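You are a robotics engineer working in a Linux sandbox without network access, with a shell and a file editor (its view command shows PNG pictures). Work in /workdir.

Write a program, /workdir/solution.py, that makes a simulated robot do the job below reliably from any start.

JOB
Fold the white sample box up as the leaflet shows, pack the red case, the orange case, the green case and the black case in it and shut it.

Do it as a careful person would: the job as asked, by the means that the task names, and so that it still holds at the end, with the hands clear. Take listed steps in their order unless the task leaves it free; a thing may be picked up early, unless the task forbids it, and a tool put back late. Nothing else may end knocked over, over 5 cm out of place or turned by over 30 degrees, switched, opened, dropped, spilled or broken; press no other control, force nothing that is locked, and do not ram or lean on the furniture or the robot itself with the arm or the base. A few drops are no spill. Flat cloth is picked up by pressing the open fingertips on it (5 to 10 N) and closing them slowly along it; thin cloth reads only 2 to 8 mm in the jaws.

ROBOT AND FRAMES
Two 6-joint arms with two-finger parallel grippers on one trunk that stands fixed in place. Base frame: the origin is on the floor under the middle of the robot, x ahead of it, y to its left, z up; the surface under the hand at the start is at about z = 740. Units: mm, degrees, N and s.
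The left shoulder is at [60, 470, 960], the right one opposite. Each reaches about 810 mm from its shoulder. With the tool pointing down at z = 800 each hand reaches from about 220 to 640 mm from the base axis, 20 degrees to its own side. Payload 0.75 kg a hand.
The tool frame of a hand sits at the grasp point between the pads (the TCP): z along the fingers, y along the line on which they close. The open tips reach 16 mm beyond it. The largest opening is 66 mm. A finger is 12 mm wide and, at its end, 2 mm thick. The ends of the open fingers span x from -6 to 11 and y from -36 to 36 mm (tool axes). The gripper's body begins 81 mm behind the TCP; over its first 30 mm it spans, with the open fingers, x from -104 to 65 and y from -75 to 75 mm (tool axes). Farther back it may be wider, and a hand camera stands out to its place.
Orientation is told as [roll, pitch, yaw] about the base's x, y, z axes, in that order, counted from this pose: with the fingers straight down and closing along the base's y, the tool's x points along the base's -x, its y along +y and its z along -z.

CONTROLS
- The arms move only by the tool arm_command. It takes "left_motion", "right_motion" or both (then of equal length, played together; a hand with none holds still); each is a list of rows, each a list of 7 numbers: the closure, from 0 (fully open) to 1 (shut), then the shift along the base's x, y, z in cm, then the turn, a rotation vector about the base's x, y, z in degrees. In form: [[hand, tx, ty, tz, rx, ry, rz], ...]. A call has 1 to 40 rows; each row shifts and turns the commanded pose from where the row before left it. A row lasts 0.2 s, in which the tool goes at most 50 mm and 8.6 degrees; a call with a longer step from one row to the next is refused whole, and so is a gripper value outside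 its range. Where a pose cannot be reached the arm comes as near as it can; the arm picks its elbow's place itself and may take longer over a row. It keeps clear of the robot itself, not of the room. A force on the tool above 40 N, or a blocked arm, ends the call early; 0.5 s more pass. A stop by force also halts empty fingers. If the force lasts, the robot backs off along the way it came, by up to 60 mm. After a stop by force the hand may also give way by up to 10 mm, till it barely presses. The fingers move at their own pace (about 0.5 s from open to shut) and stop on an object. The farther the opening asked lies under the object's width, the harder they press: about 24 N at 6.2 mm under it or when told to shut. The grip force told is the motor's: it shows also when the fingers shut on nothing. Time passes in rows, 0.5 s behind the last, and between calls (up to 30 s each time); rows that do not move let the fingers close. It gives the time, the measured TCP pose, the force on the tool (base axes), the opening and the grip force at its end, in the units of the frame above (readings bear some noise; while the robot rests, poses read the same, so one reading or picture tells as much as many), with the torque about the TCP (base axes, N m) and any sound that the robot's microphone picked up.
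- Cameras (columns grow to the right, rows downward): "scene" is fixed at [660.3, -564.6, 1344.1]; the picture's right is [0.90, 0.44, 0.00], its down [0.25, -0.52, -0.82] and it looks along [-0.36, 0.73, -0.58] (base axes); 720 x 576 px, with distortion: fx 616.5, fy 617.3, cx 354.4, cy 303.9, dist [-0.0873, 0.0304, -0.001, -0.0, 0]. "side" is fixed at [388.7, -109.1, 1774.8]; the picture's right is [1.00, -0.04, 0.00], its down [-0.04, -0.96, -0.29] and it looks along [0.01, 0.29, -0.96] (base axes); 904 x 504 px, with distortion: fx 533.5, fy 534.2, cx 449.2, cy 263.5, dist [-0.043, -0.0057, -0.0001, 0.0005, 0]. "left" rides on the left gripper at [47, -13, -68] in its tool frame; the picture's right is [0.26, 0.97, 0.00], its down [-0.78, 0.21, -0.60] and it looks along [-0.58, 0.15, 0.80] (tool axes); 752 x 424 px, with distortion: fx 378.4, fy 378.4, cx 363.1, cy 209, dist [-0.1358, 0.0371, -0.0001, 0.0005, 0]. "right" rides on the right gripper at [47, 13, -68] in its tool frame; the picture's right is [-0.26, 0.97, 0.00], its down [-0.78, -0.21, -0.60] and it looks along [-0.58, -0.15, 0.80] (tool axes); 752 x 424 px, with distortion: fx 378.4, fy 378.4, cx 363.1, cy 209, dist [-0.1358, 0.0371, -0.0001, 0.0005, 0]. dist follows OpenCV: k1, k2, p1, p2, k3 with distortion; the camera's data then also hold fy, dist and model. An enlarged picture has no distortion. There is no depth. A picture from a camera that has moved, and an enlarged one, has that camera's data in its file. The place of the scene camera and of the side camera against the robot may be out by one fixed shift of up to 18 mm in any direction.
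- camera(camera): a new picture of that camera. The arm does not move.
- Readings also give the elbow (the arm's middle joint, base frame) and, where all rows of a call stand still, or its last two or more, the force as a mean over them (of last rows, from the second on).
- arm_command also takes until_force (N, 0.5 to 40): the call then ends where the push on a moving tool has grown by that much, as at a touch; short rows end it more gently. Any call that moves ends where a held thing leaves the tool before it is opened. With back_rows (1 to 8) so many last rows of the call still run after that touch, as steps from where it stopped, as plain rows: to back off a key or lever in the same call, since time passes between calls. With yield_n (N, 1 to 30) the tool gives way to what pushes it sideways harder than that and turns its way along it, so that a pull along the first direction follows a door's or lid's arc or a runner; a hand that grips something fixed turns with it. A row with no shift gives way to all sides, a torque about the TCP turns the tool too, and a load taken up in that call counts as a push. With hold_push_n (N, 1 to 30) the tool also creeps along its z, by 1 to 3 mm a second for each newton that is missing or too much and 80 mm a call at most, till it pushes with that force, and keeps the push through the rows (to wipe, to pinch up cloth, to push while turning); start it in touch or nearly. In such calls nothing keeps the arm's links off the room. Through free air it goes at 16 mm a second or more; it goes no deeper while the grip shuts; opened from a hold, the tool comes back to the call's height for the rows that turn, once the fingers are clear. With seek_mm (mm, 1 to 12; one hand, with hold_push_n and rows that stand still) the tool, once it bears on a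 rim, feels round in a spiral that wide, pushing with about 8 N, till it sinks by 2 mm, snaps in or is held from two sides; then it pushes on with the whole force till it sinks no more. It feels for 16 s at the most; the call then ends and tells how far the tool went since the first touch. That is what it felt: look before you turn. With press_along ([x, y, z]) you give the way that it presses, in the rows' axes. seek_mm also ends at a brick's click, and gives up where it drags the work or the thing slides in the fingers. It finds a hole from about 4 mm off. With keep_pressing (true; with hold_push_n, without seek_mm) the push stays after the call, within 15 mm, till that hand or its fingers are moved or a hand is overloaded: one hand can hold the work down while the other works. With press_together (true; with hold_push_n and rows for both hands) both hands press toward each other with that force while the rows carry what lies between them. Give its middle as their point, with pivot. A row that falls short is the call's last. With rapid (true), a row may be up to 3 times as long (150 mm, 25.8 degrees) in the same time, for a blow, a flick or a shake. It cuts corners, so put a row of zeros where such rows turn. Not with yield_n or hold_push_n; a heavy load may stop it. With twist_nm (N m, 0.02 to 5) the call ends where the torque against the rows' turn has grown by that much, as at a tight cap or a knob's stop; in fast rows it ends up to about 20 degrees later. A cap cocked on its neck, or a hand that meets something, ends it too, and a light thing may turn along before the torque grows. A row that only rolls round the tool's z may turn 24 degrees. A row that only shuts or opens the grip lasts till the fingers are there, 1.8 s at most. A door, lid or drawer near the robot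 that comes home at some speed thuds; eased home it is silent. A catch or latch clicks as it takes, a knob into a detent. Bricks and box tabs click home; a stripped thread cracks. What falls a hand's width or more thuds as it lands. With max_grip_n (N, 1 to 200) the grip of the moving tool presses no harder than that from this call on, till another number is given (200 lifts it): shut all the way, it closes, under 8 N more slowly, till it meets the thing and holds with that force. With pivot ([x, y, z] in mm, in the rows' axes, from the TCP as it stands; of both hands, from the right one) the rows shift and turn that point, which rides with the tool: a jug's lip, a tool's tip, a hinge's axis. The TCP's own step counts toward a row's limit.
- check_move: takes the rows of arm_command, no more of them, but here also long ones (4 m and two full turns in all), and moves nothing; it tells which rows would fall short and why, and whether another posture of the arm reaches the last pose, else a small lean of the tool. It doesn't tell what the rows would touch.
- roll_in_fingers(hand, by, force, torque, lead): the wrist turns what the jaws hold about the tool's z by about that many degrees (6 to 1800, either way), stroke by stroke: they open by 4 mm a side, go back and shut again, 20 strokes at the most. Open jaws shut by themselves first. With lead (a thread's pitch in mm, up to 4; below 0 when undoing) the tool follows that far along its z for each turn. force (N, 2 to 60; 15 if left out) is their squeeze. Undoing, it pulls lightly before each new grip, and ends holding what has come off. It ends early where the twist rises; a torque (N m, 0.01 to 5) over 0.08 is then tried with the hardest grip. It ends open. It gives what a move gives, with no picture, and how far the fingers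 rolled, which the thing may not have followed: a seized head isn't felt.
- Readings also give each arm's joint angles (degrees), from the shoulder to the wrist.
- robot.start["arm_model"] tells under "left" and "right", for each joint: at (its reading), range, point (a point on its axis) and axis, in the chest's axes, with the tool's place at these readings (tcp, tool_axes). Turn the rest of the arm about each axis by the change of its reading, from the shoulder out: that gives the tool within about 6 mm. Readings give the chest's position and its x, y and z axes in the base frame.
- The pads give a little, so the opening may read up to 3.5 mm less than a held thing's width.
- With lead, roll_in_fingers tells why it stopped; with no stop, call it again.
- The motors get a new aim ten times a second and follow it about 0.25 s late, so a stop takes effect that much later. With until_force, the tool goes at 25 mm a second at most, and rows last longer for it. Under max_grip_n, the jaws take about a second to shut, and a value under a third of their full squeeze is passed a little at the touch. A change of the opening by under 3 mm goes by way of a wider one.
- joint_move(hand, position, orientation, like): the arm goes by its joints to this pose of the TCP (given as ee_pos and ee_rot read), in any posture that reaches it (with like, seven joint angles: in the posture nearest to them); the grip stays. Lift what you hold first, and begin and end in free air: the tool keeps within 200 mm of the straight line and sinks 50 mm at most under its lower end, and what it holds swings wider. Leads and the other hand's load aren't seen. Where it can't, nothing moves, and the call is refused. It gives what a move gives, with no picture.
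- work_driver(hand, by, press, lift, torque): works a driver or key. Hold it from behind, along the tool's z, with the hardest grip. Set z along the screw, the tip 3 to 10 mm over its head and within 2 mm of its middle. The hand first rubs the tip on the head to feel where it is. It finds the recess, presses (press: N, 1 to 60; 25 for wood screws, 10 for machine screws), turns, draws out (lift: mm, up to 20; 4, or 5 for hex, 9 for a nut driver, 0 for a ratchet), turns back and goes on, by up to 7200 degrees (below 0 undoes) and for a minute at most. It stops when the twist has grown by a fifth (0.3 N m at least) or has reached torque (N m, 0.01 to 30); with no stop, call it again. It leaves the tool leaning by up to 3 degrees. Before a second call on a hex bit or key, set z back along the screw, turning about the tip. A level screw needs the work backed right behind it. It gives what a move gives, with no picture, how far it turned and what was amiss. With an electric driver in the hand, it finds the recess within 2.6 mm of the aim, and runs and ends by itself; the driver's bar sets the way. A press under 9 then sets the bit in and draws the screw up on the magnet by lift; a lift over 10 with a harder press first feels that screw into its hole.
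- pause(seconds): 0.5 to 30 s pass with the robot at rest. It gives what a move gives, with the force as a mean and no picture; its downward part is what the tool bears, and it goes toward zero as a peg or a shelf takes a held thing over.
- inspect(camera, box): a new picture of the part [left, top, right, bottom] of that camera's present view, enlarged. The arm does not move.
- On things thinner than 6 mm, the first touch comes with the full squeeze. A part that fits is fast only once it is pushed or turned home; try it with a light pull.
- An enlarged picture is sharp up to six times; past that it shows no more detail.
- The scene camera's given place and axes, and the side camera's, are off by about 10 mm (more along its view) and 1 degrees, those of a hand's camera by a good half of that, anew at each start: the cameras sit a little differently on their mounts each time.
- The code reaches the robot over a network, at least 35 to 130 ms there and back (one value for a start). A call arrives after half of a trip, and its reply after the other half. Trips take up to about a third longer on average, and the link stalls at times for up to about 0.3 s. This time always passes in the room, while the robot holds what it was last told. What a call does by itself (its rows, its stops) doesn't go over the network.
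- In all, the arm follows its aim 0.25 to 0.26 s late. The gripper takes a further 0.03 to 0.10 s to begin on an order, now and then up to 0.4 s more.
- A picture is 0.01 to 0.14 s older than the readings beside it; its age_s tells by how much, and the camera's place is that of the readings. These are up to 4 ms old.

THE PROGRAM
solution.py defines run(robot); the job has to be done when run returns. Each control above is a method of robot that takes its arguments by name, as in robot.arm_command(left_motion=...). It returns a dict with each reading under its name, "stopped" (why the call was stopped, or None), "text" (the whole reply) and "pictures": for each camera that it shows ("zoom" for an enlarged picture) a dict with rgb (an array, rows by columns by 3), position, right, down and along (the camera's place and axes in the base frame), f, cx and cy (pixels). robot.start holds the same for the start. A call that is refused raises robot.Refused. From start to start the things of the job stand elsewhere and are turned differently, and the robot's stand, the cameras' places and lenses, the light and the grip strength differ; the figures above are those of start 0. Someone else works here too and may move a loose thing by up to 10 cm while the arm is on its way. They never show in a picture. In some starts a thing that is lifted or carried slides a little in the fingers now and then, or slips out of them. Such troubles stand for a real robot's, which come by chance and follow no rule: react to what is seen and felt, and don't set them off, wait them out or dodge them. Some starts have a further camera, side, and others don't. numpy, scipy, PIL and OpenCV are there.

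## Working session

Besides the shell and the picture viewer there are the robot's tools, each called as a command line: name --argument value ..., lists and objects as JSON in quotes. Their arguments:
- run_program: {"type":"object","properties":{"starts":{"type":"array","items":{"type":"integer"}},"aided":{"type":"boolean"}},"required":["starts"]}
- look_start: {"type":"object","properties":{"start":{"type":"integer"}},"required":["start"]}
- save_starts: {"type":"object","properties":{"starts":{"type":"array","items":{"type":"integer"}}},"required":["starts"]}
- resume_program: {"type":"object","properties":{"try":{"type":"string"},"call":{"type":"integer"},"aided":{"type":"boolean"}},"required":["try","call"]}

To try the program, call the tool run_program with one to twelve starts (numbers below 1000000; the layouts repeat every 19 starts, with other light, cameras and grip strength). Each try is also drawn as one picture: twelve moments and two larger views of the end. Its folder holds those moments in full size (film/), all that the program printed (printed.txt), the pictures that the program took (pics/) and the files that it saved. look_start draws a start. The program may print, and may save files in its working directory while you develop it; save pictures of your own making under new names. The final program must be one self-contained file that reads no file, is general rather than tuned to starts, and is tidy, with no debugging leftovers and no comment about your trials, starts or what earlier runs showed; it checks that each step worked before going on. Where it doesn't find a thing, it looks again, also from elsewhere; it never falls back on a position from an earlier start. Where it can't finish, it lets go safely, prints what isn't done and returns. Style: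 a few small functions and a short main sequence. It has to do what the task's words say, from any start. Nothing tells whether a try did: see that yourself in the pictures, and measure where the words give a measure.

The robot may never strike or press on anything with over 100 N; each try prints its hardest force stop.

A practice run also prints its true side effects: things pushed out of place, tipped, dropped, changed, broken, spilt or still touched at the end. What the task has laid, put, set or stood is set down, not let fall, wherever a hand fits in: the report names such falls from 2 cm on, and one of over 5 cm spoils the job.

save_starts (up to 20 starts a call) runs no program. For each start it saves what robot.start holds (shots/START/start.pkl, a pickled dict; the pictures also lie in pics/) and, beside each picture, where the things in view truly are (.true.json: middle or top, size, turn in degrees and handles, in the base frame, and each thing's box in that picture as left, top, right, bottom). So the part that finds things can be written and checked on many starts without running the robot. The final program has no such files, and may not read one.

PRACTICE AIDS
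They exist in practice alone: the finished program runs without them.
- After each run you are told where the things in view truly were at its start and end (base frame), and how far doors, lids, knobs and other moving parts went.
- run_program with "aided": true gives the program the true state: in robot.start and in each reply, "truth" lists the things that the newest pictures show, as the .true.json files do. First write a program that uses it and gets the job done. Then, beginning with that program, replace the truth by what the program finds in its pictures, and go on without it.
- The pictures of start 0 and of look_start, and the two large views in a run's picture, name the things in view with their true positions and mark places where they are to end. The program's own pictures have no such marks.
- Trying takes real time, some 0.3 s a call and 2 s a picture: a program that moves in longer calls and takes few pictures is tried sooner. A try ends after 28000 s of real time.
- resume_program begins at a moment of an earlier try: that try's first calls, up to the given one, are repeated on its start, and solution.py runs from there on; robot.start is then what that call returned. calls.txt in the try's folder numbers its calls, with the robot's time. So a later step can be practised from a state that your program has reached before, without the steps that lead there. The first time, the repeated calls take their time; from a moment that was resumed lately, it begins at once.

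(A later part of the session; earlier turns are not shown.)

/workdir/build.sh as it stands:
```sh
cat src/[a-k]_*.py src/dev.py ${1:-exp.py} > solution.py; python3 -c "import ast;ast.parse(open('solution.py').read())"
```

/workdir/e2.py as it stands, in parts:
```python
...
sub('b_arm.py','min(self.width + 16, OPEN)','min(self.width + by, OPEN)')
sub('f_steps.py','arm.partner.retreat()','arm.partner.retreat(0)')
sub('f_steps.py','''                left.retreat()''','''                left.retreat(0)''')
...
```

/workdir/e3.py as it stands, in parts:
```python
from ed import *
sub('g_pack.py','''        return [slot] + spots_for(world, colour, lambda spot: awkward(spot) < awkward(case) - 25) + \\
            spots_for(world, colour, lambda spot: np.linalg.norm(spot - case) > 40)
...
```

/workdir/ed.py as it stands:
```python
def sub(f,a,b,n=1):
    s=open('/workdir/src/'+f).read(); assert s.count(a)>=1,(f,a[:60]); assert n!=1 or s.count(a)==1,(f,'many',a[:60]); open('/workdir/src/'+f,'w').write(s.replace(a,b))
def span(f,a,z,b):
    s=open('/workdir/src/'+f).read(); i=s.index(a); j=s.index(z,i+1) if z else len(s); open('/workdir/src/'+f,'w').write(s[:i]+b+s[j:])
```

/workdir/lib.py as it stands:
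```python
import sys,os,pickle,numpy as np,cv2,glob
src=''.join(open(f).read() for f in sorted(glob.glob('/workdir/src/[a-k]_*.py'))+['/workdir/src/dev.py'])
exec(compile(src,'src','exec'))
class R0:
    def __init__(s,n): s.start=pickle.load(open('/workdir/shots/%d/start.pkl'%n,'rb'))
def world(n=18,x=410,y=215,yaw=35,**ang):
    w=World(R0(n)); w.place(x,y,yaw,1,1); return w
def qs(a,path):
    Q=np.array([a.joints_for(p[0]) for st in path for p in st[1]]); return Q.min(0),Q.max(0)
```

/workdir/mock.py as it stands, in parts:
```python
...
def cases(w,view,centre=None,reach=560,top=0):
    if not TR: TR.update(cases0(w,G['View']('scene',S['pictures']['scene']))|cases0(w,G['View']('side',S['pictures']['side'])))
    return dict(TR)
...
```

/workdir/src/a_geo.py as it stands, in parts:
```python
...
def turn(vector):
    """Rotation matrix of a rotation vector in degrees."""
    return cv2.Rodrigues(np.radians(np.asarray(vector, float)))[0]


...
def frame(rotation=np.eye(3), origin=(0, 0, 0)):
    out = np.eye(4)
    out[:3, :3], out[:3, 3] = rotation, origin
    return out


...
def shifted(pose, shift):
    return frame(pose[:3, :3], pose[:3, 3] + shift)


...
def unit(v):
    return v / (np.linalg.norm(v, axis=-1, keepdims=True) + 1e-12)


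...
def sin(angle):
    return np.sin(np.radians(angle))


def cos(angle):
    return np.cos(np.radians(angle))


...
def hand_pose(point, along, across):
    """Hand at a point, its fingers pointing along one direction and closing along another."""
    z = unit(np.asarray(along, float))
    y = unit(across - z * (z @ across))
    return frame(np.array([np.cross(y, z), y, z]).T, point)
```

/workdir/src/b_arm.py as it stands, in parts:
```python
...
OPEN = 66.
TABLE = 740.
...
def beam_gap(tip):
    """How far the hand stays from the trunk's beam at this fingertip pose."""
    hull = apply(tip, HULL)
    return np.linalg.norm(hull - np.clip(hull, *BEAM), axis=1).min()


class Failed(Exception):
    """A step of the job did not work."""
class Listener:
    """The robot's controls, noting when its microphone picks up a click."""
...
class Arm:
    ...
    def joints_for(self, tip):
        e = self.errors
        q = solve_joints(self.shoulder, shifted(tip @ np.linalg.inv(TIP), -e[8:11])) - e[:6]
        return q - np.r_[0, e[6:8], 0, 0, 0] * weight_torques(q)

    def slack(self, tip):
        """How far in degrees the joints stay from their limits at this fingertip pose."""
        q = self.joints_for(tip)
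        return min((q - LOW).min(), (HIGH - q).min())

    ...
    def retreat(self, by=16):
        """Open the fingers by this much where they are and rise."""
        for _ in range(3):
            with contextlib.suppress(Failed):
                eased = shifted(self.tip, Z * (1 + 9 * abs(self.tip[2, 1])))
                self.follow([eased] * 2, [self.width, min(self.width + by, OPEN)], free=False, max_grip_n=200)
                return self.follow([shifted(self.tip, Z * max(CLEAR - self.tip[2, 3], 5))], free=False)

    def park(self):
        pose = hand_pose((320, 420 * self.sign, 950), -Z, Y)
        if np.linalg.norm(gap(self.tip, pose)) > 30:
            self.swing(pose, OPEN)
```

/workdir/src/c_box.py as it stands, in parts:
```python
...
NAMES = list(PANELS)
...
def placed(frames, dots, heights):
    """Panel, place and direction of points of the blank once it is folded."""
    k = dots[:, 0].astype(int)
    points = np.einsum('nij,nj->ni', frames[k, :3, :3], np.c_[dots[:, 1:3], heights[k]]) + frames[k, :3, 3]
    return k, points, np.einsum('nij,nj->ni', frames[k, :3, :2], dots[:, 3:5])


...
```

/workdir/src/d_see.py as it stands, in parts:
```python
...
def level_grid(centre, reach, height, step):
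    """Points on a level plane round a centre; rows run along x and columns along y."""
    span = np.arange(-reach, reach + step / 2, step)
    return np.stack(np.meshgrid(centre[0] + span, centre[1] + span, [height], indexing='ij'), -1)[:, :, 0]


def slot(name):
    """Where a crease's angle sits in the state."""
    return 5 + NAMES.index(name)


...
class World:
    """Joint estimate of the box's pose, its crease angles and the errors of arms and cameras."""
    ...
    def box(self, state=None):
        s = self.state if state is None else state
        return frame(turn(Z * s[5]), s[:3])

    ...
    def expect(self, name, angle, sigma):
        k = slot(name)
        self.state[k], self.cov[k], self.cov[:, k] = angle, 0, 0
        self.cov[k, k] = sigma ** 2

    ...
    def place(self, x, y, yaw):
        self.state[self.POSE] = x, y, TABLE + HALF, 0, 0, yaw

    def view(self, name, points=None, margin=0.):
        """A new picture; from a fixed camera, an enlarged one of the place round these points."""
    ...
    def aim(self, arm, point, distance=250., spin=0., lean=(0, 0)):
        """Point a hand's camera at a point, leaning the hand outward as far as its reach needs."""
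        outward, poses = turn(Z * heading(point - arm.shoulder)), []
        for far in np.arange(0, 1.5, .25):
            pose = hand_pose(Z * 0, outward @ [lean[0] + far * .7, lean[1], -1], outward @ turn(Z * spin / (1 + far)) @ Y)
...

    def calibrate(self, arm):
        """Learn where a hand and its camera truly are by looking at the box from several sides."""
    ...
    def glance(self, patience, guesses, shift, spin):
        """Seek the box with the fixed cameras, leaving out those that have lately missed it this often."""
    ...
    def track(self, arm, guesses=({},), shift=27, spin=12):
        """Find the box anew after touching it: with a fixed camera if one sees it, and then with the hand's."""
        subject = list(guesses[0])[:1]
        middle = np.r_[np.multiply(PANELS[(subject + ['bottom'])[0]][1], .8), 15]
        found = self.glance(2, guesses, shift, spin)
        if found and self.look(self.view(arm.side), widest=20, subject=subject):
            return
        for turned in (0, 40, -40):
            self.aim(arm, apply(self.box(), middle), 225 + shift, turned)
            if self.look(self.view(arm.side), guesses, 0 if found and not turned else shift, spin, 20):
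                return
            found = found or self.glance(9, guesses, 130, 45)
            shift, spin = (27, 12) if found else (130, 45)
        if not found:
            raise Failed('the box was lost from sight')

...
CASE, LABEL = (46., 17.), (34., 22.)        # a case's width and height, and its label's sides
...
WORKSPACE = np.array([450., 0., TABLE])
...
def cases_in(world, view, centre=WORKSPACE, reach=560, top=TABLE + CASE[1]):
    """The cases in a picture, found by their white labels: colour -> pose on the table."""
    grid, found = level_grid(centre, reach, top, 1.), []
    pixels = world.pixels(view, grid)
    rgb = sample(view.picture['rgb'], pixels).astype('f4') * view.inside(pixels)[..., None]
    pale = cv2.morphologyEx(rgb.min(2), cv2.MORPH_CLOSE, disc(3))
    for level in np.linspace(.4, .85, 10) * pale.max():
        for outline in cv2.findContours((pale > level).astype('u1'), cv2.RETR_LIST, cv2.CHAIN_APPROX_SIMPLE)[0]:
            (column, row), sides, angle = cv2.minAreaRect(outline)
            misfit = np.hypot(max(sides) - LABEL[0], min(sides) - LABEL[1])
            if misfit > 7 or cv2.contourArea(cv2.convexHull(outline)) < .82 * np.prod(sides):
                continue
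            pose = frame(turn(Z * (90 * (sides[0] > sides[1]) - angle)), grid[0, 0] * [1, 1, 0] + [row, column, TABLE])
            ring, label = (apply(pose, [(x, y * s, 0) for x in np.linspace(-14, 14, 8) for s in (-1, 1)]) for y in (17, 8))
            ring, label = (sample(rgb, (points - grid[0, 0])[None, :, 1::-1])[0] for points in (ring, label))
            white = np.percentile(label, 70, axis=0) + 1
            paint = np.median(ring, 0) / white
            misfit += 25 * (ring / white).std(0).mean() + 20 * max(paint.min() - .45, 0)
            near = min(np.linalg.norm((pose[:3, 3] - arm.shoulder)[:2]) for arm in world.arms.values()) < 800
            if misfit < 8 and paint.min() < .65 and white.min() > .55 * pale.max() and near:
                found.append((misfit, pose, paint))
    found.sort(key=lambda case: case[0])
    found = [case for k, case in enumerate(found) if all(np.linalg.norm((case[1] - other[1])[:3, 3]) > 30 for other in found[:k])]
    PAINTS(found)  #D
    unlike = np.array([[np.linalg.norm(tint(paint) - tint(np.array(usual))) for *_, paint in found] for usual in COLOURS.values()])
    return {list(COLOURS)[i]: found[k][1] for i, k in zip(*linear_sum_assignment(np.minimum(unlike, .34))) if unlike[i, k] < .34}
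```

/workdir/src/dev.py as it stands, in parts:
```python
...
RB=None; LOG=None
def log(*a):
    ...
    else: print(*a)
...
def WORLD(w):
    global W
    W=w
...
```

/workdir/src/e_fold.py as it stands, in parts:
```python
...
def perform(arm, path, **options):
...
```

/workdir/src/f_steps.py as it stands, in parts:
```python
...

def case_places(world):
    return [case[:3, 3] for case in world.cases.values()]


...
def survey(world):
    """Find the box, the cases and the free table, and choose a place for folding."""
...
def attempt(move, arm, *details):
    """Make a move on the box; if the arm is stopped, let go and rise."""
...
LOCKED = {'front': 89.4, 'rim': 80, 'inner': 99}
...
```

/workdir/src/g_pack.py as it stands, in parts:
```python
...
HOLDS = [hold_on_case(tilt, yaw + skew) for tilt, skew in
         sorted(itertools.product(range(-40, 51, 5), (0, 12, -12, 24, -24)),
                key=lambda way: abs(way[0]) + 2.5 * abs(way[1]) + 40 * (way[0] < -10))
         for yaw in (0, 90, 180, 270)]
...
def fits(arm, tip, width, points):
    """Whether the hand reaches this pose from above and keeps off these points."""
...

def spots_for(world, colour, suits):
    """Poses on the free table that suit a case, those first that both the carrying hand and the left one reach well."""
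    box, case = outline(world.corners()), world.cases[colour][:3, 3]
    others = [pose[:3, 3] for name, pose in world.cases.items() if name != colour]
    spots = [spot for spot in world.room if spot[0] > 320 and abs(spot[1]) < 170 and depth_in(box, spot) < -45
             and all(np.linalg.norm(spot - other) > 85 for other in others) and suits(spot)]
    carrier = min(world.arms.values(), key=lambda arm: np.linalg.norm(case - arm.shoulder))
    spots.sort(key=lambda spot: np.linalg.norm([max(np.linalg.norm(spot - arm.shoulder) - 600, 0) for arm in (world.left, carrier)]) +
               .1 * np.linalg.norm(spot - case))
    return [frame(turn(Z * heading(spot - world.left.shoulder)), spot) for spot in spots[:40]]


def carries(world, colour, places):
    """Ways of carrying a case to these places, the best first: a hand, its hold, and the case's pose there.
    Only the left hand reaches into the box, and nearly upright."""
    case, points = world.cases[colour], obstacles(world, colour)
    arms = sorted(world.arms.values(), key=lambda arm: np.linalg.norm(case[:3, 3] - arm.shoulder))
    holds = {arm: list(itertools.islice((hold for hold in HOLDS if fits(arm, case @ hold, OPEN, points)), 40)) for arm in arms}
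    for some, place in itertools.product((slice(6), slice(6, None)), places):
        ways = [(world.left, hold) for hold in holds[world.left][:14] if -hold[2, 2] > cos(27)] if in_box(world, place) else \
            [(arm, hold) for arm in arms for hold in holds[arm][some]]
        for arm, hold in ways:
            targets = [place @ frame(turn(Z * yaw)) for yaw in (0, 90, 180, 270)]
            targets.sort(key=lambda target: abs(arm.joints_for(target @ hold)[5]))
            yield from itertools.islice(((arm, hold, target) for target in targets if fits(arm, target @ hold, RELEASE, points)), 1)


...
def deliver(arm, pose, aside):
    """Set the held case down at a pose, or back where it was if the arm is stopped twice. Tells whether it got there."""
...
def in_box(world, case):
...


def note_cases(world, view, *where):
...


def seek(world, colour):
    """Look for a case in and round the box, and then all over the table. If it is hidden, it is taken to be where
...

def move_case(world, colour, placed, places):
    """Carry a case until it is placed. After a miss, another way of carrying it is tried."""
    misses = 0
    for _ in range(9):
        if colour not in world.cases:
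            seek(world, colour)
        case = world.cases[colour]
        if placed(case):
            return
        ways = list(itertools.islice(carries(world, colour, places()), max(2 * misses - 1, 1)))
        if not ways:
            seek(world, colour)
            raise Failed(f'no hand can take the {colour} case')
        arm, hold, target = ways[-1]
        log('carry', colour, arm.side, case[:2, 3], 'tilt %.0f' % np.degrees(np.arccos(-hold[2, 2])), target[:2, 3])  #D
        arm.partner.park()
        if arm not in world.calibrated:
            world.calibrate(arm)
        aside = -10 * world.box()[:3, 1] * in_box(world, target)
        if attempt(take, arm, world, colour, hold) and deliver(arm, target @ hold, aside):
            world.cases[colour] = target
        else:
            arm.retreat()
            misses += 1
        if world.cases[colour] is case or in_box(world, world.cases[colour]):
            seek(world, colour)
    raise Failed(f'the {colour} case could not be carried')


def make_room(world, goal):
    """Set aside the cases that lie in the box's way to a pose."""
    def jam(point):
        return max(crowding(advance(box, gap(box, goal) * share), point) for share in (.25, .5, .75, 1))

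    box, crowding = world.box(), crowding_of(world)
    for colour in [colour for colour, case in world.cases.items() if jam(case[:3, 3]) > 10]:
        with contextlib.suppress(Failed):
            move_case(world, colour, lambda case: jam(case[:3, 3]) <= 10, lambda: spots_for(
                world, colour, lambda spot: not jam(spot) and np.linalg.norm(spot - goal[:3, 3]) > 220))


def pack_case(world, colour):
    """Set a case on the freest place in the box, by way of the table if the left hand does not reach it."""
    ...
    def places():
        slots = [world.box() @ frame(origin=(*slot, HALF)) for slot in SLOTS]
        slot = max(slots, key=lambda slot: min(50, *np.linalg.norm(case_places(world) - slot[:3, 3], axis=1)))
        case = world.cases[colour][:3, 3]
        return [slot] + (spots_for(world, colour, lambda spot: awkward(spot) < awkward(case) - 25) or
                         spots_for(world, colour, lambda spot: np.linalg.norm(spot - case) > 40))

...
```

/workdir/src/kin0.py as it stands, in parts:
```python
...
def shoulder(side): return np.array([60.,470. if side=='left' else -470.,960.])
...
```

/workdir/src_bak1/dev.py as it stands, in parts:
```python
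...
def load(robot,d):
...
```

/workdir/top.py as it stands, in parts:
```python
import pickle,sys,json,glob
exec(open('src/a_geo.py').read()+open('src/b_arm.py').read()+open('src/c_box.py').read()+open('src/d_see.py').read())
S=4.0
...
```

View /workdir/v/m.png

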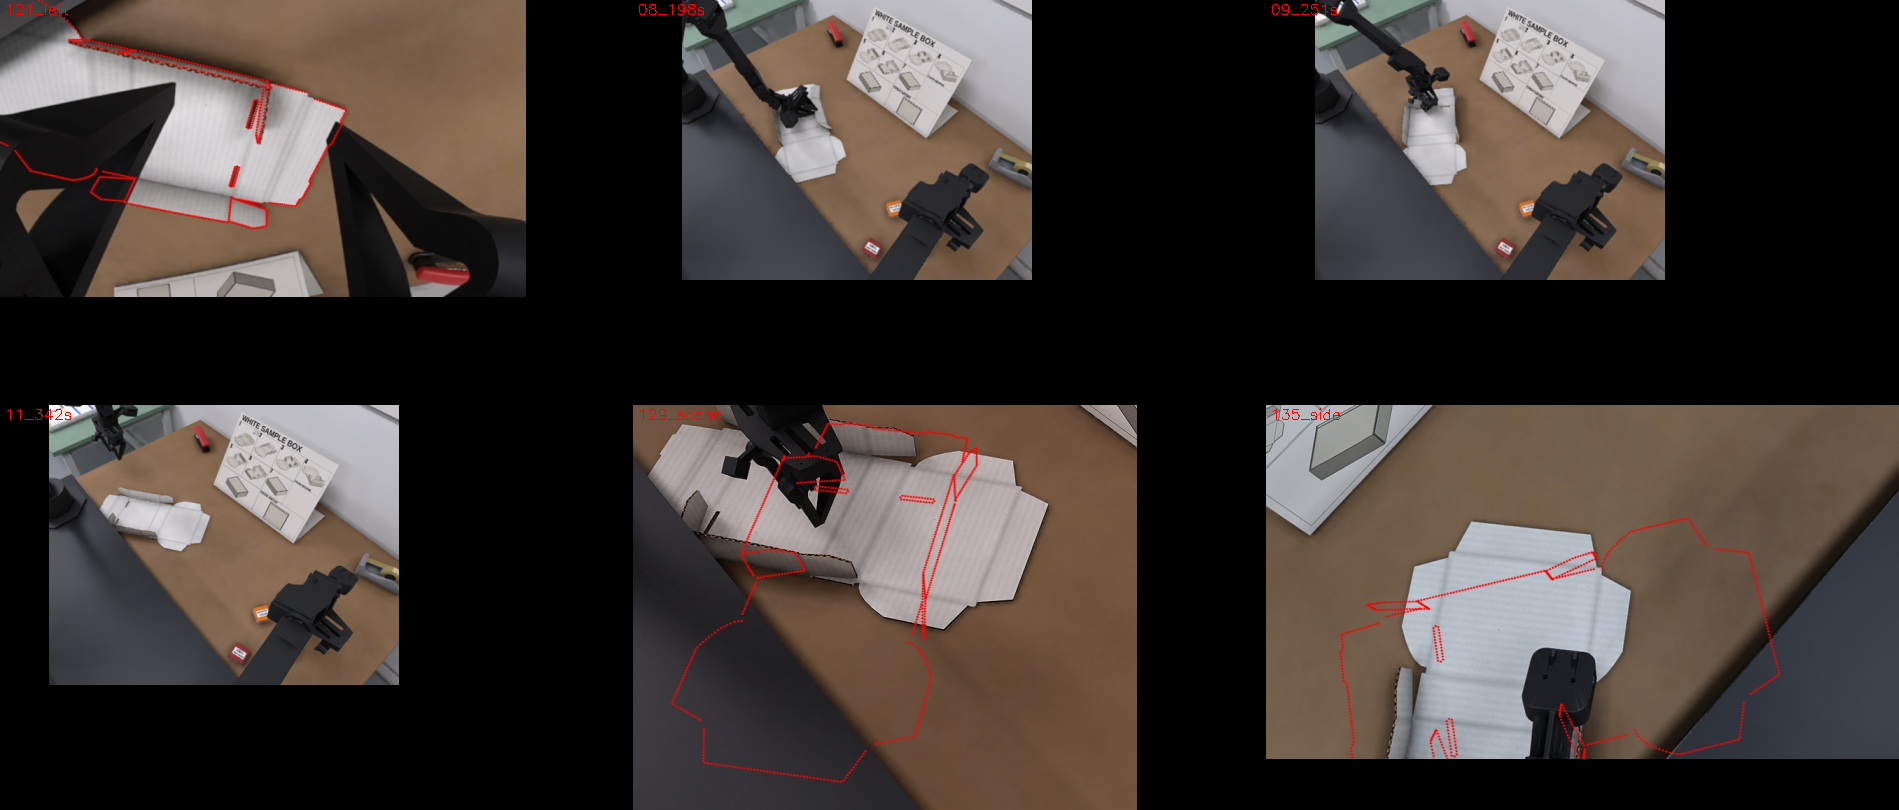

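```bash
cd /workdir; export OMP_NUM_THREADS=1 OPENBLAS_NUM_THREADS=1; grep -h "calibrated\|station" runs/077_start133/log.txt | cut -c1-200; cat > t44.py <<'E'
from lib import *
import lib,time,json
w=World(R0(0)); w.place(391,190,34)
for n,a in (LOCKED|dict.fromkeys(NAMES[1:7],88)).items(): w.expect(n,a,1)
w.room=level_grid(WORKSPACE,300,TABLE,20.).reshape(-1,3); w.room=w.room[w.room[:,0]<640]
pts=np.array([[0,0,2000.]])
for xy in ((688,80),(700,40),(720,100),(680,0),(740,-130),(660,0)):
  for yaw in (11,26,41,56,71,86):
    w.cases={'red':frame(turn(Z*yaw),(*xy,TABLE)),'orange':frame(origin=(350,34,TABLE))}
    def mc(world,colour,placed,places):
        t=time.time(); ways=list(itertools.islice(carries(world,colour,places()),1))
        n=[sum(fits(a,w.cases['red']@h,OPEN,pts) for h in HOLDS) for a in (w.left,w.right)]
        m=[sum(a.slack(w.cases['red']@h)>1 for h in HOLDS) for a in (w.left,w.right)]
        print(xy,yaw,n,m,[(a.side,round(np.degrees(np.arccos(-h[2,2]))),t_[:2,3]) for a,h,t_ in ways],'%.1fs'%(time.time()-t))
    lib.move_case=mc; lib.pack_case(w,'red')
P=[]
for n in range(19):
    for f in glob.glob('shots/%d/pics/*scene.true.json'%n):
        t=json.load(open(f)); t=t if isinstance(t,list) else t.get('things',t)
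        P+=[c['centre'][:2] for c in t if 'case' in c['name'] and 'centre' in c]
P=np.array(P); d=np.minimum(np.hypot(P[:,0]-60,P[:,1]-470),np.hypot(P[:,0]-60,P[:,1]+470)); print(len(P),np.sort(d)[-12:],np.sort(P[:,0])[:6])
E
timeout 400 python3 t44.py
```

```text
[14 30s] calibrated 5 [-0.   0.1 -0.2  0.2 -1.4 -2.8 -0.  -0.   0.1  0.2  0.2 -2.  -4.3  1.9  0.5  0.2  0.4]
[18 40s] station [380. 260.] {'red': array([425.7, -52.3]), 'orange': array([610.9,  74.6]), 'green': array([ 482.9, -158.8]), 'black': array([345.9,  31.3])} [43.5 33.5 22.6] 551
[228 507s] station [400. 180.] 35.0
[251 538s] calibrated 5 [-0.2  0.1 -0.2  1.   0.1 -4.3  0.  -0.   0.4  0.2  0.2  3.1  3.6  0.8  0.2  0.1  0.1]
(688, 80) 11 [0, 0] [np.int64(0), np.int64(0)] [] 1.6s
(688, 80) 26 [0, 0] [np.int64(0), np.int64(0)] [] 1.6s
(688, 80) 41 [0, 0] [np.int64(0), np.int64(0)] [] 1.6s
(688, 80) 56 [0, 0] [np.int64(0), np.int64(0)] [] 1.2s
(688, 80) 71 [0, 0] [np.int64(0), np.int64(0)] [] 1.1s
(688, 80) 86 [0, 0] [np.int64(0), np.int64(0)] [] 1.2s
(700, 40) 11 [0, 0] [np.int64(0), np.int64(0)] [] 1.2s
(700, 40) 26 [0, 0] [np.int64(0), np.int64(0)] [] 1.2s
(700, 40) 41 [0, 0] [np.int64(0), np.int64(0)] [] 1.3s
(700, 40) 56 [0, 0] [np.int64(0), np.int64(0)] [] 1.1s
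(700, 40) 71 [0, 0] [np.int64(0), np.int64(0)] [] 1.2s
(700, 40) 86 [0, 0] [np.int64(0), np.int64(0)] [] 1.2s
(720, 100) 11 [0, 0] [np.int64(0), np.int64(0)] [] 1.4s
(720, 100) 26 [0, 0] [np.int64(0), np.int64(0)] [] 1.4s
(720, 100) 41 [0, 0] [np.int64(0), np.int64(0)] [] 1.3s
(720, 100) 56 [0, 0] [np.int64(0), np.int64(0)] [] 1.1s
(720, 100) 71 [0, 0] [np.int64(0), np.int64(0)] [] 1.1s
(720, 100) 86 [0, 0] [np.int64(0), np.int64(0)] [] 1.1s
(680, 0) 11 [0, 0] [np.int64(0), np.int64(0)] [] 1.2s
(680, 0) 26 [0, 0] [np.int64(0), np.int64(0)] [] 1.2s
(680, 0) 41 [0, 0] [np.int64(0), np.int64(0)] [] 1.1s
(680, 0) 56 [0, 0] [np.int64(0), np.int64(0)] [] 1.2s
(680, 0) 71 [0, 0] [np.int64(0), np.int64(0)] [] 1.2s
(680, 0) 86 [0, 0] [np.int64(0), np.int64(0)] [] 1.3s
(740, -130) 11 [0, 0] [np.int64(0), np.int64(0)] [] 1.4s
(740, -130) 26 [0, 0] [np.int64(0), np.int64(0)] [] 1.4s
(740, -130) 41 [0, 0] [np.int64(0), np.int64(0)] [] 1.5s
(740, -130) 56 [0, 0] [np.int64(0), np.int64(0)] [] 1.2s
(740, -130) 71 [0, 0] [np.int64(0), np.int64(0)] [] 1.2s
(740, -130) 86 [0, 0] [np.int64(0), np.int64(0)] [] 1.2s
(660, 0) 11 [0, 0] [np.int64(0), np.int64(0)] [] 1.4s
(660, 0) 26 [0, 0] [np.int64(0), np.int64(0)] [] 1.7s
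(660, 0) 41 [0, 0] [np.int64(0), np.int64(0)] [] 1.2s
(660, 0) 56 [0, 0] [np.int64(0), np.int64(0)] [] 1.2s
(660, 0) 71 [0, 0] [np.int64(0), np.int64(0)] [] 1.1s
(660, 0) 86 [0, 0] [np.int64(0), np.int64(0)] [] 1.1s
76 [664.3 666.  670.9 671.8 675.5 675.9 676.8 680.3 687.1 688.  689.4 693.4] [240. 295. 295. 297. 302. 312.]
```

```bash
cd /workdir; export OMP_NUM_THREADS=1 OPENBLAS_NUM_THREADS=1; cat > e4.py <<'E'
from ed import *
sub('d_see.py','''            found = found or self.glance(9, guesses, 130, 45)
''','''            found = found or self.glance(9, guesses, *((220, 180) if turned else (130, 45)))
''')
span('g_pack.py','def move_case(','def make_room(','''def rake(arm, world, colour):
    """Draw a case that is too far off or too near the trunk to a handier place, with the fingertips pressed on its top."""
    def at(pulled, z, push=0.):
        return shifted(touch, Z * z - ahead * pulled), 16, -push * (Z + .4 * ahead * (pulled > 0))

    world.aim(arm, world.cases[colour][:3, 3], 220)
    note_cases(world, world.view(arm.side), world.cases[colour][:3, 3], 90)
    top = world.cases[colour][:3, 3] + Z * (CASE[1] + 4)
    ahead = -X if top[0] < 300 else unit((top - arm.shoulder) * [1, 1, 0])
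    touch = max((hand_pose(top - ahead * short, ahead * sin(tilt) - Z * cos(tilt), np.cross(Z, ahead))
                 for short in (0, 5, 10, 15) for tilt in (40, 50, 60)),
                key=lambda pose: min(arm.slack(pose), beam_gap(shifted(pose, Z * 15)) - 5, 1))
    log('rake', colour, arm.side, top, touch[:3, 3], touch[:3, 2], arm.slack(touch))  #D
    perform(arm, [(0, [at(60, 25)]), (100, [at(0, 14)]), (40, [at(0, 0), at(0, 0, 7), at(5, 0, 7), at(60, 0, 7)]), (90, [at(60, 50)])])


def ready(world, arm):
    """Get the other arm out of an arm's way, and calibrate it unless that is done."""
    arm.partner.park()
    if arm not in world.calibrated:
        world.calibrate(arm)
    return arm


def move_case(world, colour, placed, places):
    """Carry a case until it is placed. After a miss, another way of carrying it is tried. A case that has slipped
    and fallen into place is taken again and set down, if a hand gets at it."""
    misses, fallen = 0, False
    for _ in range(9):
        if colour not in world.cases:
            seek(world, colour)
        case = world.cases[colour]
        ways = [] if placed(case) and not fallen else list(itertools.islice(carries(world, colour, places()), max(2 * misses - 1, 1)))
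        if ways:
            arm, hold, target = ways[-1]
            log('carry', colour, arm.side, case[:2, 3], 'tilt %.0f' % np.degrees(np.arccos(-hold[2, 2])), target[:2, 3])  #D
            taken = attempt(take, ready(world, arm), world, colour, hold)
            if taken and deliver(arm, target @ hold, -10 * world.box()[:3, 1] * in_box(world, target)):
                world.cases[colour], fallen = target, False
            else:
                arm.retreat()
                misses, fallen = misses + 1, (fallen or taken) and misses < 4
        elif placed(case):
            return
        else:
            attempt(rake, ready(world, nearer_first(world, case)[0]), world, colour)
        if not ways or world.cases[colour] is case or in_box(world, world.cases[colour]):
            seek(world, colour)
    raise Failed(f'the {colour} case could not be carried')


''')
sub('g_pack.py','''def spots_for(''','''def nearer_first(world, case):
    return sorted(world.arms.values(), key=lambda arm: np.linalg.norm(case[:3, 3] - arm.shoulder))


def spots_for(''')
sub('g_pack.py','''    carrier = min(world.arms.values(), key=lambda arm: np.linalg.norm(case - arm.shoulder))
''','''    carrier = nearer_first(world, world.cases[colour])[0]
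''')
sub('g_pack.py','''    arms = sorted(world.arms.values(), key=lambda arm: np.linalg.norm(case[:3, 3] - arm.shoulder))
    holds''','''    arms = nearer_first(world, case)
    holds''')
E
cat ed.py; python3 e4.py; sed -n '/^def move_case/,/^def pack_case/p' src/g_pack.py | tail -22
```

```text
def sub(f,a,b,n=1):
    s=open('/workdir/src/'+f).read(); assert s.count(a)>=1,(f,a[:60]); assert n!=1 or s.count(a)==1,(f,'many',a[:60]); open('/workdir/src/'+f,'w').write(s.replace(a,b))
def span(f,a,z,b):
    s=open('/workdir/src/'+f).read(); i=s.index(a); j=s.index(z,i+1) if z else len(s); open('/workdir/src/'+f,'w').write(s[:i]+b+s[j:])
        elif placed(case):
            return
        else:
            attempt(rake, ready(world, nearer_first(world, case)[0]), world, colour)
        if not ways or world.cases[colour] is case or in_box(world, world.cases[colour]):
            seek(world, colour)
    raise Failed(f'the {colour} case could not be carried')


def make_room(world, goal):
    """Set aside the cases that lie in the box's way to a pose."""
    def jam(point):
        return max(crowding(advance(box, gap(box, goal) * share), point) for share in (.25, .5, .75, 1))

    box, crowding = world.box(), crowding_of(world)
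    for colour in [colour for colour, case in world.cases.items() if jam(case[:3, 3]) > 10]:
        with contextlib.suppress(Failed):
            move_case(world, colour, lambda case: jam(case[:3, 3]) <= 10, lambda: spots_for(
                world, colour, lambda spot: not jam(spot) and np.linalg.norm(spot - goal[:3, 3]) > 220))


def pack_case(world, colour):
```

```bash
cd /workdir; export OMP_NUM_THREADS=1 OPENBLAS_NUM_THREADS=1; cat > e5.py <<'E'
from ed import *
sub('g_pack.py','''        else:
            attempt(rake, ready(world, nearer_first(world, case)[0]), world, colour)
''','''        elif case[0, 3] < 300 or np.linalg.norm(case[:3, 3] - nearer_first(world, case)[0].shoulder) > 700:
            attempt(rake, ready(world, nearer_first(world, case)[0]), world, colour)
''')
sub('g_pack.py','''        slot = max(slots, key=lambda slot: min(50, *np.linalg.norm(case_places(world) - slot[:3, 3], axis=1)))
''','''        slot = max(slots, key=lambda slot: min([50] + [np.linalg.norm(other - slot[:3, 3]) for other in case_places(world, colour)]))
''')
sub('g_pack.py','''    others = [pose[:3, 3] for name, pose in world.cases.items() if name != colour]
''','''    others = case_places(world, colour)
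''')
sub('f_steps.py','''def case_places(world):
    return [case[:3, 3] for case in world.cases.values()]
''','''def case_places(world, but=None):
    return [case[:3, 3] for colour, case in world.cases.items() if colour != but]
''')
E
python3 e5.py
cat > exp_r.py <<'E'
def tc():
    return [tuple(np.round(t['centre'][:2]))+(t['yaw'],) for t in RB.truth or [] if 'case' in t['name']]
def job(robot):
    world=World(Listener(robot)); WORLD(world); survey(world)
    for colour,case in list(world.cases.items()):
        arm=nearer_first(world,case)[0]; d=np.linalg.norm((case[:3,3]-arm.shoulder)[:2])
        if case[0,3]<300 or d>660:
            ready(world,arm)
            # put it at an awkward place first
            ahead=-X if case[0,3]<300 else unit((case[:3,3]-arm.shoulder)*[1,1,0])
            goal=case[:3,3]+ahead*(case[0,3]-185 if case[0,3]<300 else 750-d)
            P=lambda p,z:(hand_pose(p*[1,1,0]+Z*(TABLE+z),ahead*sin(55)-Z*cos(55),np.cross(Z,ahead)),20,0*Z)
            attempt(perform,arm,[(0,[P(case[:3,3]-ahead*60,40)]),(60,[P(case[:3,3]-ahead*50,11),P(goal-ahead*26,11),P(goal-ahead*90,50)])])
            arm.park(); note_cases(world,world.view('scene')); log('before',tc())
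            attempt(rake,arm,world,colour)
            arm.park(); note_cases(world,world.view('scene')); log('after',tc())
E
sh build.sh exp_r.py; G='ERR|FAIL|END|rake' python3 mock.py 18 | cut -c1-150
```

```text
[20 20s] FAIL the left arm cannot reach that far
[27 25s] rake red left [620.9 105.5 761. ] [620.9 105.5 761. ] [ 0.5 -0.4 -0.8] 9.869072797700284
[49 50s] FAIL the right arm cannot reach that far
[55 61s] rake green right [ 660.  -116.5  761. ] [ 660.  -116.5  761. ] [ 0.6  0.3 -0.8] 9.274659749635404
[61 72s] END
```

run_program --starts '[151,129]' --aided true

```text
start 151: the program ran to its end; ended at 98 s after 51 calls; force stops 0; side effects: none; picture: runs/078_start151/film.png
truly, at the start (base frame, mm): white sample box middle [404.0, 214.0, 741.0], turned 31.0 degrees; case middle [617.0, 96.0, 748.0], turned -80.0 degrees; white sample box inside top [403.0, 216.0, 743.0], turned 31.0 degrees; case middle [542.0, -77.0, 748.0], turned 33.0 degrees; case middle [657.0, -128.0, 748.0], turned 2.0 degrees; case middle [413.0, -58.0, 748.0], turned -4.0 degrees; white sample box right side middle [496.0, 271.0, 741.0], turned to 0.0 degrees (shut 90.0, open 0.0); white sample box right back ear middle [449.0, 347.0, 741.0], turned to 0.0 degrees (shut 90.0, open 0.0); white sample box back wall middle [356.0, 292.0, 741.0], turned to -0.0 degrees (shut 90.0, open 0.0); box leaflet middle [628.0, 419.0, 873.0], turned -51.0 degrees; white sample box left front ear middle [360.0, 79.0, 741.0], turned to -0.0 degrees (shut 90.0, open 0.0); white sample box right lid wing middle [394.0, 418.0, 741.0], turned to 0.0 degrees (shut 90.0, open 0.0); white sample box right front ear middle [544.0, 191.0, 741.0], turned to -0.0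 degrees (shut 90.0, open 0.0); white sample box lid middle [312.0, 365.0, 741.0], turned to -0.0 degrees (shut 90.0, open 0.0); white sample box front wall middle [451.0, 137.0, 741.0], turned to -0.0 degrees (shut 90.0, open 0.0); white sample box wall top middle [464.0, 116.0, 741.0], turned to -0.0 degrees (shut 90.0, open 0.0)
truly, at the end (base frame, mm): white sample box middle [391.0, 215.0, 742.0], turned 29.0 degrees; case middle [558.0, 135.0, 748.0], turned -80.0 degrees; white sample box inside top [390.0, 217.0, 743.0], turned 29.0 degrees; case middle [542.0, -77.0, 748.0], turned 33.0 degrees; case middle [597.0, -162.0, 748.0], turned 2.0 degrees; case middle [413.0, -58.0, 748.0], turned -4.0 degrees; white sample box lid middle [306.0, 370.0, 742.0], turned to 0.0 degrees (shut 90.0, open 0.0); white sample box lid flap middle [267.0, 441.0, 742.0], turned to 0.0 degrees (shut 90.0, open 0.0); white sample box right lid wing middle [391.0, 419.0, 742.0], turned to 0.0 degrees (shut 90.0, open 0.0); white sample box back wall middle [347.0, 295.0, 741.0], turned to -0.0 degrees (shut 90.0, open 0.0); white sample box left lid wing middle [219.0, 325.0, 742.0], turned to 0.0 degrees (shut 90.0, open 0.0); white sample box right back ear middle [442.0, 346.0, 742.0], turned to 0.0 degrees (shut 90.0, open 0.0); white sample box left back ear middle [253.0, 242.0, 742.0], turned to 0.0 degrees (shut 90.0, open 0.0); white sample box right side middle [486.0, 267.0, 742.0], turned to 0.0 degrees (shut 90.0, open 0.0); white sample box left side middle [296.0, 163.0, 742.0], turned to -0.0 degrees (shut 90.0, open 0.0); box leaflet middle [628.0, 419.0, 873.0], turned -51.0 degrees
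truly, parts that move: white sample box right side turns from 90 (shut) to 0 (open) degrees: 0 at the start, 0 to 0 on the way, 0 at the end; white sample box right back ear turns from 90 (shut) to 0 (open) degrees: 0 at the start, 0 to 0 on the way, 0 at the end; white sample box back wall turns from 90 (shut) to 0 (open) degrees: -0 at the start, -0 to -0 on the way, -0 at the end; white sample box left front ear turns from 90 (shut) to 0 (open) degrees: -0 at the start, -0 to -0 on the way, 0 at the end; white sample box right lid wing turns from 90 (shut) to 0 (open) degrees: 0 at the start, 0 to 0 on the way, 0 at the end; white sample box right front ear turns from 90 (shut) to 0 (open) degrees: -0 at the start, -0 to -0 on the way, -0 at the end; white sample box lid turns from 90 (shut) to 0 (open) degrees: -0 at the start, -0 to -0 on the way, 0 at the end; white sample box front wall turns from 90 (shut) to 0 (open) degrees: -0 at the start, -0 to -0 on the way, 0 at the end

start 129: the program ran to its end; ended at 73 s after 38 calls; force stops 0; side effects: pellet case red on the floor; pellet case red was dropped, not set down; case was let fall 63 cm into its place; picture: runs/078_start129/film.png
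truly, at the start (base frame, mm): white sample box middle [459.0, 81.0, 741.0], turned 148.0 degrees; case middle [240.0, -319.0, 748.0], turned 108.0 degrees; white sample box inside top [459.0, 80.0, 743.0], turned 148.0 degrees; case middle [373.0, -274.0, 748.0], turned -25.0 degrees; case middle [469.0, -395.0, 748.0], turned -134.0 degrees; case middle [360.0, -401.0, 748.0], turned 115.0 degrees; white sample box right lid wing middle [281.0, -17.0, 741.0], turned to 0.0 degrees (shut 90.0, open 0.0); white sample box right back ear middle [320.0, 63.0, 741.0], turned to 0.0 degrees (shut 90.0, open 0.0); white sample box lid middle [365.0, -67.0, 741.0], turned to 0.0 degrees (shut 90.0, open 0.0); white sample box back wall middle [411.0, 5.0, 741.0], turned to -0.0 degrees (shut 90.0, open 0.0); white sample box lid flap middle [322.0, -136.0, 741.0], turned to 0.0 degrees (shut 90.0, open 0.0); white sample box right side middle [368.0, 139.0, 741.0], turned to 0.0 degrees (shut 90.0, open 0.0); white sample box left lid wing middle [446.0, -122.0, 741.0], turned to 0.0 degrees (shut 90.0, open 0.0); white sample box left back ear middle [502.0, -52.0, 741.0], turned to 0.0 degrees (shut 90.0, open 0.0); white sample box right front ear middle [418.0, 218.0, 741.0], turned to -0.0 degrees (shut 90.0, open 0.0); white sample box left side middle [551.0, 23.0, 741.0], turned to 0.0 degrees (shut 90.0, open 0.0)
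truly, at the end (base frame, mm): white sample box middle [459.0, 81.0, 741.0], turned 148.0 degrees; case middle [78.0, -321.0, 8.0], turned 73.0 degrees; white sample box inside top [459.0, 80.0, 743.0], turned 148.0 degrees; case middle [373.0, -274.0, 748.0], turned -25.0 degrees; case middle [469.0, -395.0, 748.0], turned -134.0 degrees; case middle [360.0, -401.0, 748.0], turned 115.0 degrees; white sample box right front ear middle [418.0, 218.0, 741.0], turned to -0.0 degrees (shut 90.0, open 0.0); white sample box lid flap middle [322.0, -136.0, 741.0], turned to 0.0 degrees (shut 90.0, open 0.0); white sample box right side middle [368.0, 139.0, 741.0], turned to 0.0 degrees (shut 90.0, open 0.0); white sample box inner wall middle [534.0, 200.0, 741.0], turned to 0.0 degrees (shut 90.0, open 0.0); white sample box wall top middle [521.0, 179.0, 741.0], turned to -0.0 degrees (shut 90.0, open 0.0); white sample box left lid wing middle [446.0, -122.0, 741.0], turned to 0.0 degrees (shut 90.0, open 0.0); white sample box front wall middle [508.0, 158.0, 741.0], turned to -0.0 degrees (shut 90.0, open 0.0); white sample box lid middle [365.0, -67.0, 741.0], turned to 0.0 degrees (shut 90.0, open 0.0); white sample box right back ear middle [320.0, 63.0, 741.0], turned to 0.0 degrees (shut 90.0, open 0.0)
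truly, parts that move: white sample box right lid wing turns from 90 (shut) to 0 (open) degrees: 0 at the start, 0 to 0 on the way, 0 at the end; white sample box right back ear turns from 90 (shut) to 0 (open) degrees: 0 at the start, 0 to 0 on the way, 0 at the end; white sample box lid turns from 90 (shut) to 0 (open) degrees: 0 at the start, 0 to 0 on the way, 0 at the end; white sample box back wall turns from 90 (shut) to 0 (open) degrees: -0 at the start, -0 to -0 on the way, -0 at the end; white sample box lid flap turns from 90 (shut) to 0 (open) degrees: 0 at the start, 0 to 0 on the way, 0 at the end; white sample box right side turns from 90 (shut) to 0 (open) degrees: 0 at the start, 0 to 0 on the way, 0 at the end; white sample box left lid wing turns from 90 (shut) to 0 (open) degrees: 0 at the start, 0 to 0 on the way, 0 at the end; white sample box left back ear turns from 90 (shut) to 0 (open) degrees: 0 at the start, 0 to 0 on the way, 0 at the end
```

```bash
cd /workdir; grep -h -E "before|after|rake|FAIL|ERR|!!" runs/078*/log.txt | sed 's/np.float64//g; s/\.0//g' | cut -c1-220
```

```text
[28 48s]    !! heard: thud, thud
[30 54s] before [((78), (-321), 73), ((373), (-274), -25), ((469), (-395), -134), ((360), (-401), 115)]
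[32 56s] rake red right [ 240.7 -322.9  761. ] [ 240.7 -322.9  761. ] [-0.6 -0.  -0.8] 2981419513325648
[38 73s] after [((78), (-321), 73), ((373), (-274), -25), ((469), (-395), -134), ((360), (-401), 115)]
[18 44s] FAIL the left arm cannot reach that far
[21 47s] before [((617), (96), -80), ((542), (-77), 33), ((657), (-128), 2), ((413), (-58), -4)]
[23 50s] rake red left [625.5 106.  761. ] [625.5 106.  761. ] [ 0.5 -0.3 -0.8] 9.76440225352259
[29 61s] after [((558), (135), -80), ((542), (-77), 33), ((657), (-128), 2), ((413), (-58), -4)]
[39 77s] FAIL the right arm cannot reach that far
[43 84s] before [((558), (135), -80), ((542), (-77), 33), ((657), (-128), 2), ((413), (-58), -4)]
[45 87s] rake green right [ 652.5 -133.   761. ] [ 652.5 -133.   761. ] [ 0.6  0.3 -0.8] 10.342031813496519
[51 98s] after [((558), (135), -80), ((542), (-77), 33), ((597), (-162), 2), ((413), (-58), -4)]
```

```bash
cd /workdir; export OMP_NUM_THREADS=1 OPENBLAS_NUM_THREADS=1; cat > t45.py <<'E'
from lib import *
w=World(R0(0)); a=w.left; ahead=unit(np.array([.8,-.6,0]))
print([j['range'] for j in w.robot.start['arm_model']['left']['joints']] if 'joints' in w.robot.start['arm_model']['left'] else w.robot.start['arm_model']['left'].keys())
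for r in (640,660,680,700,720,730,740,750):
    print(r,[ (t,a.joints_for(hand_pose(a.shoulder*[1,1,0]+ahead*r+Z*761,ahead*sin(t)-Z*cos(t),np.cross(Z,ahead)))[1:5].round().tolist()) for t in (35,40,45,50,55)])
E
python3 t45.py | sed 's/\.0//g'
```

```text
dict_keys(['at', 'range', 'point', 'axis', 'slides', 'tcp', 'tool_axes'])
640 [(35, [50, 74, 0, 21]), (40, [49, 79, 0, 12]), (45, [48, 83, -0, 4]), (50, [48, 87, 180, 5]), (55, [49, 90, 180, 14])]
660 [(35, [54, 66, -0, 25]), (40, [52, 72, -0, 16]), (45, [51, 76, -0, 7]), (50, [51, 80, -180, 2]), (55, [52, 84, -180, 10])]
680 [(35, [58, 57, -0, 30]), (40, [56, 64, -0, 20]), (45, [55, 69, -0, 11]), (50, [54, 73, -0, 2]), (55, [54, 77, -180, 6])]
700 [(35, [64, 46, -0, 35]), (40, [61, 54, -0, 25]), (45, [59, 61, -0, 15]), (50, [58, 66, -0, 6]), (55, [58, 70, 180, 2])]
720 [(35, [72, 29, -0, 44]), (40, [66, 42, -0, 31]), (45, [64, 51, -0, 21]), (50, [62, 57, -0, 11]), (55, [62, 61, -0, 2])]
730 [(35, [80, 12, -0, 53]), (40, [70, 34, -0, 35]), (45, [67, 45, -0, 24]), (50, [65, 52, -0, 14]), (55, [64, 57, -0, 5])]
740 [(35, [80, 12, -0, 53]), (40, [77, 21, -0, 42]), (45, [70, 37, -0, 28]), (50, [67, 46, -0, 17]), (55, [66, 52, -0, 7])]
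750 [(35, [80, 12, -0, 53]), (40, [81, 12, -0, 47]), (45, [75, 27, -0, 33]), (50, [71, 39, -0, 21]), (55, [69, 46, 0, 10])]
```

```bash
cd /workdir; export OMP_NUM_THREADS=1 OPENBLAS_NUM_THREADS=1; cat > e6.py <<'E'
from ed import *
span('g_pack.py','def rake(','def ready(','''def rake(arm, world, colour):
    """Draw a case that lies too far off for a hold nearer, with the fingertips pressed on its top."""
    def at(pulled, z, push=0.):
        reach, ahead = min(np.linalg.norm(outward), 742) - pulled, unit(outward)
        tilt = np.interp(reach, [680, 750], [40, 54])
        pose = hand_pose(foot + ahead * reach + Z * (CASE[1] + z), ahead * sin(tilt) - Z * cos(tilt), np.cross(Z, ahead))
        return pose, 16, -push * (Z + .4 * ahead * (pulled > 0))

    world.aim(arm, world.cases[colour][:3, 3], 220)
    note_cases(world, world.view(arm.side), world.cases[colour][:3, 3], 90)
    foot = np.r_[arm.shoulder[:2], TABLE]
    outward = world.cases[colour][:3, 3] - foot
    log('rake', colour, arm.side, outward + foot, np.linalg.norm(outward))  #D
    perform(arm, [(0, [at(60, 30)]), (100, [at(0, 18)]), (40, [at(0, 4), at(0, 4, 7), at(5, 4, 7), at(50, 4, 7)]), (90, [at(50, 55)])])


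''')
sub('g_pack.py','elif case[0, 3] < 300 or np.linalg','elif np.linalg')
sub('d_see.py','for arm in world.arms.values()) < 800','for arm in world.arms.values()) < 800')
E
python3 e6.py
cat > exp_r.py <<'E'
def tc():
    return [tuple(np.round(t['centre'][:2]))+(t['yaw'],) for t in RB.truth or [] if 'case' in t['name']]
def job(robot):
    world=World(Listener(robot)); WORLD(world); survey(world)
    for colour,case in list(world.cases.items()):
        arm=nearer_first(world,case)[0]; d=np.linalg.norm((case[:3,3]-arm.shoulder)[:2])
        if d>660:
            ready(world,arm)
            ahead=unit((case[:3,3]-arm.shoulder)*[1,1,0])
            def P(r,z):
                t=np.interp(r,[600,680,750],[30,40,54]); return (hand_pose(arm.shoulder*[1,1,0]+ahead*r+Z*(TABLE+z),ahead*sin(t)-Z*cos(t),np.cross(Z,ahead)),24,0*Z)
            attempt(perform,arm,[(0,[P(d-60,40)]),(60,[P(d-50,12),P(680,12),P(710,12),P(722+10*(arm.side=='left'),12),P(670,50)])])
            arm.park(); note_cases(world,world.view('scene')); log('before',tc())
            spots=lambda:spots_for(world,colour,lambda s:np.linalg.norm(s-arm.shoulder)<620)
            move_case(world,colour,lambda c:np.linalg.norm(c[:3,3]-arm.shoulder)<630,spots)
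            arm.park(); note_cases(world,world.view('scene')); log('after',tc())
E
sh build.sh exp_r.py; G='ERR|FAIL|END|rake|carry' python3 mock.py 18 | cut -c1-150
```

```text
[25 32s] carry red left [620.9 105.5] tilt 40 [330.  20.]
[67 88s] carry green right [ 660.  -116.5] tilt 45 [ 470. -120.]
[85 114s] END
```

run_program --starts '[151]' --aided true

```text
start 151: the program ran to its end; ended at 216 s after 150 calls; force stops 0; side effects: none; picture: runs/079_start151/film.png
truly, at the start (base frame, mm): white sample box middle [404.0, 214.0, 741.0], turned 31.0 degrees; case middle [617.0, 96.0, 748.0], turned -80.0 degrees; white sample box inside top [403.0, 216.0, 743.0], turned 31.0 degrees; case middle [542.0, -77.0, 748.0], turned 33.0 degrees; case middle [657.0, -128.0, 748.0], turned 2.0 degrees; case middle [413.0, -58.0, 748.0], turned -4.0 degrees; white sample box right side middle [496.0, 271.0, 741.0], turned to 0.0 degrees (shut 90.0, open 0.0); white sample box right back ear middle [449.0, 347.0, 741.0], turned to 0.0 degrees (shut 90.0, open 0.0); white sample box back wall middle [356.0, 292.0, 741.0], turned to -0.0 degrees (shut 90.0, open 0.0); box leaflet middle [628.0, 419.0, 873.0], turned -51.0 degrees; white sample box left front ear middle [360.0, 79.0, 741.0], turned to -0.0 degrees (shut 90.0, open 0.0); white sample box right lid wing middle [394.0, 418.0, 741.0], turned to 0.0 degrees (shut 90.0, open 0.0); white sample box right front ear middle [544.0, 191.0, 741.0], turned to -0.0 degrees (shut 90.0, open 0.0); white sample box lid middle [312.0, 365.0, 741.0], turned to -0.0 degrees (shut 90.0, open 0.0); white sample box front wall middle [451.0, 137.0, 741.0], turned to -0.0 degrees (shut 90.0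, open 0.0); white sample box wall top middle [464.0, 116.0, 741.0], turned to -0.0 degrees (shut 90.0, open 0.0)
truly, at the end (base frame, mm): white sample box middle [404.0, 214.0, 741.0], turned 31.0 degrees; case middle [692.0, 28.0, 748.0], turned -81.0 degrees; white sample box inside top [403.0, 216.0, 743.0], turned 31.0 degrees; case middle [542.0, -77.0, 748.0], turned 33.0 degrees; case middle [657.0, -128.0, 748.0], turned 2.0 degrees; case middle [413.0, -58.0, 748.0], turned -4.0 degrees; white sample box lid middle [312.0, 365.0, 741.0], turned to -0.0 degrees (shut 90.0, open 0.0); white sample box lid flap middle [269.0, 434.0, 741.0], turned to 0.0 degrees (shut 90.0, open 0.0); white sample box right lid wing middle [394.0, 418.0, 741.0], turned to 0.0 degrees (shut 90.0, open 0.0); white sample box back wall middle [356.0, 292.0, 741.0], turned to -0.0 degrees (shut 90.0, open 0.0); white sample box left lid wing middle [227.0, 316.0, 741.0], turned to 0.0 degrees (shut 90.0, open 0.0); white sample box right back ear middle [449.0, 347.0, 741.0], turned to 0.0 degrees (shut 90.0, open 0.0); white sample box left back ear middle [265.0, 235.0, 741.0], turned to 0.0 degrees (shut 90.0, open 0.0); white sample box right side middle [496.0, 271.0, 741.0], turned to 0.0 degrees (shut 90.0, open 0.0); box leaflet middle [628.0, 419.0, 873.0], turned -51.0 degrees; white sample box left side middle [311.0, 158.0, 741.0], turned to 0.0 degrees (shut 90.0, open 0.0)
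truly, parts that move: white sample box right side turns from 90 (shut) to 0 (open) degrees: 0 at the start, 0 to 0 on the way, 0 at the end; white sample box right back ear turns from 90 (shut) to 0 (open) degrees: 0 at the start, 0 to 0 on the way, 0 at the end; white sample box back wall turns from 90 (shut) to 0 (open) degrees: -0 at the start, -0 to -0 on the way, -0 at the end; white sample box left front ear turns from 90 (shut) to 0 (open) degrees: -0 at the start, -0 to -0 on the way, -0 at the end; white sample box right lid wing turns from 90 (shut) to 0 (open) degrees: 0 at the start, 0 to 0 on the way, 0 at the end; white sample box right front ear turns from 90 (shut) to 0 (open) degrees: -0 at the start, -0 to -0 on the way, -0 at the end; white sample box lid turns from 90 (shut) to 0 (open) degrees: -0 at the start, -0 to -0 on the way, -0 at the end; white sample box front wall turns from 90 (shut) to 0 (open) degrees: -0 at the start, -0 to -0 on the way, -0 at the end
```

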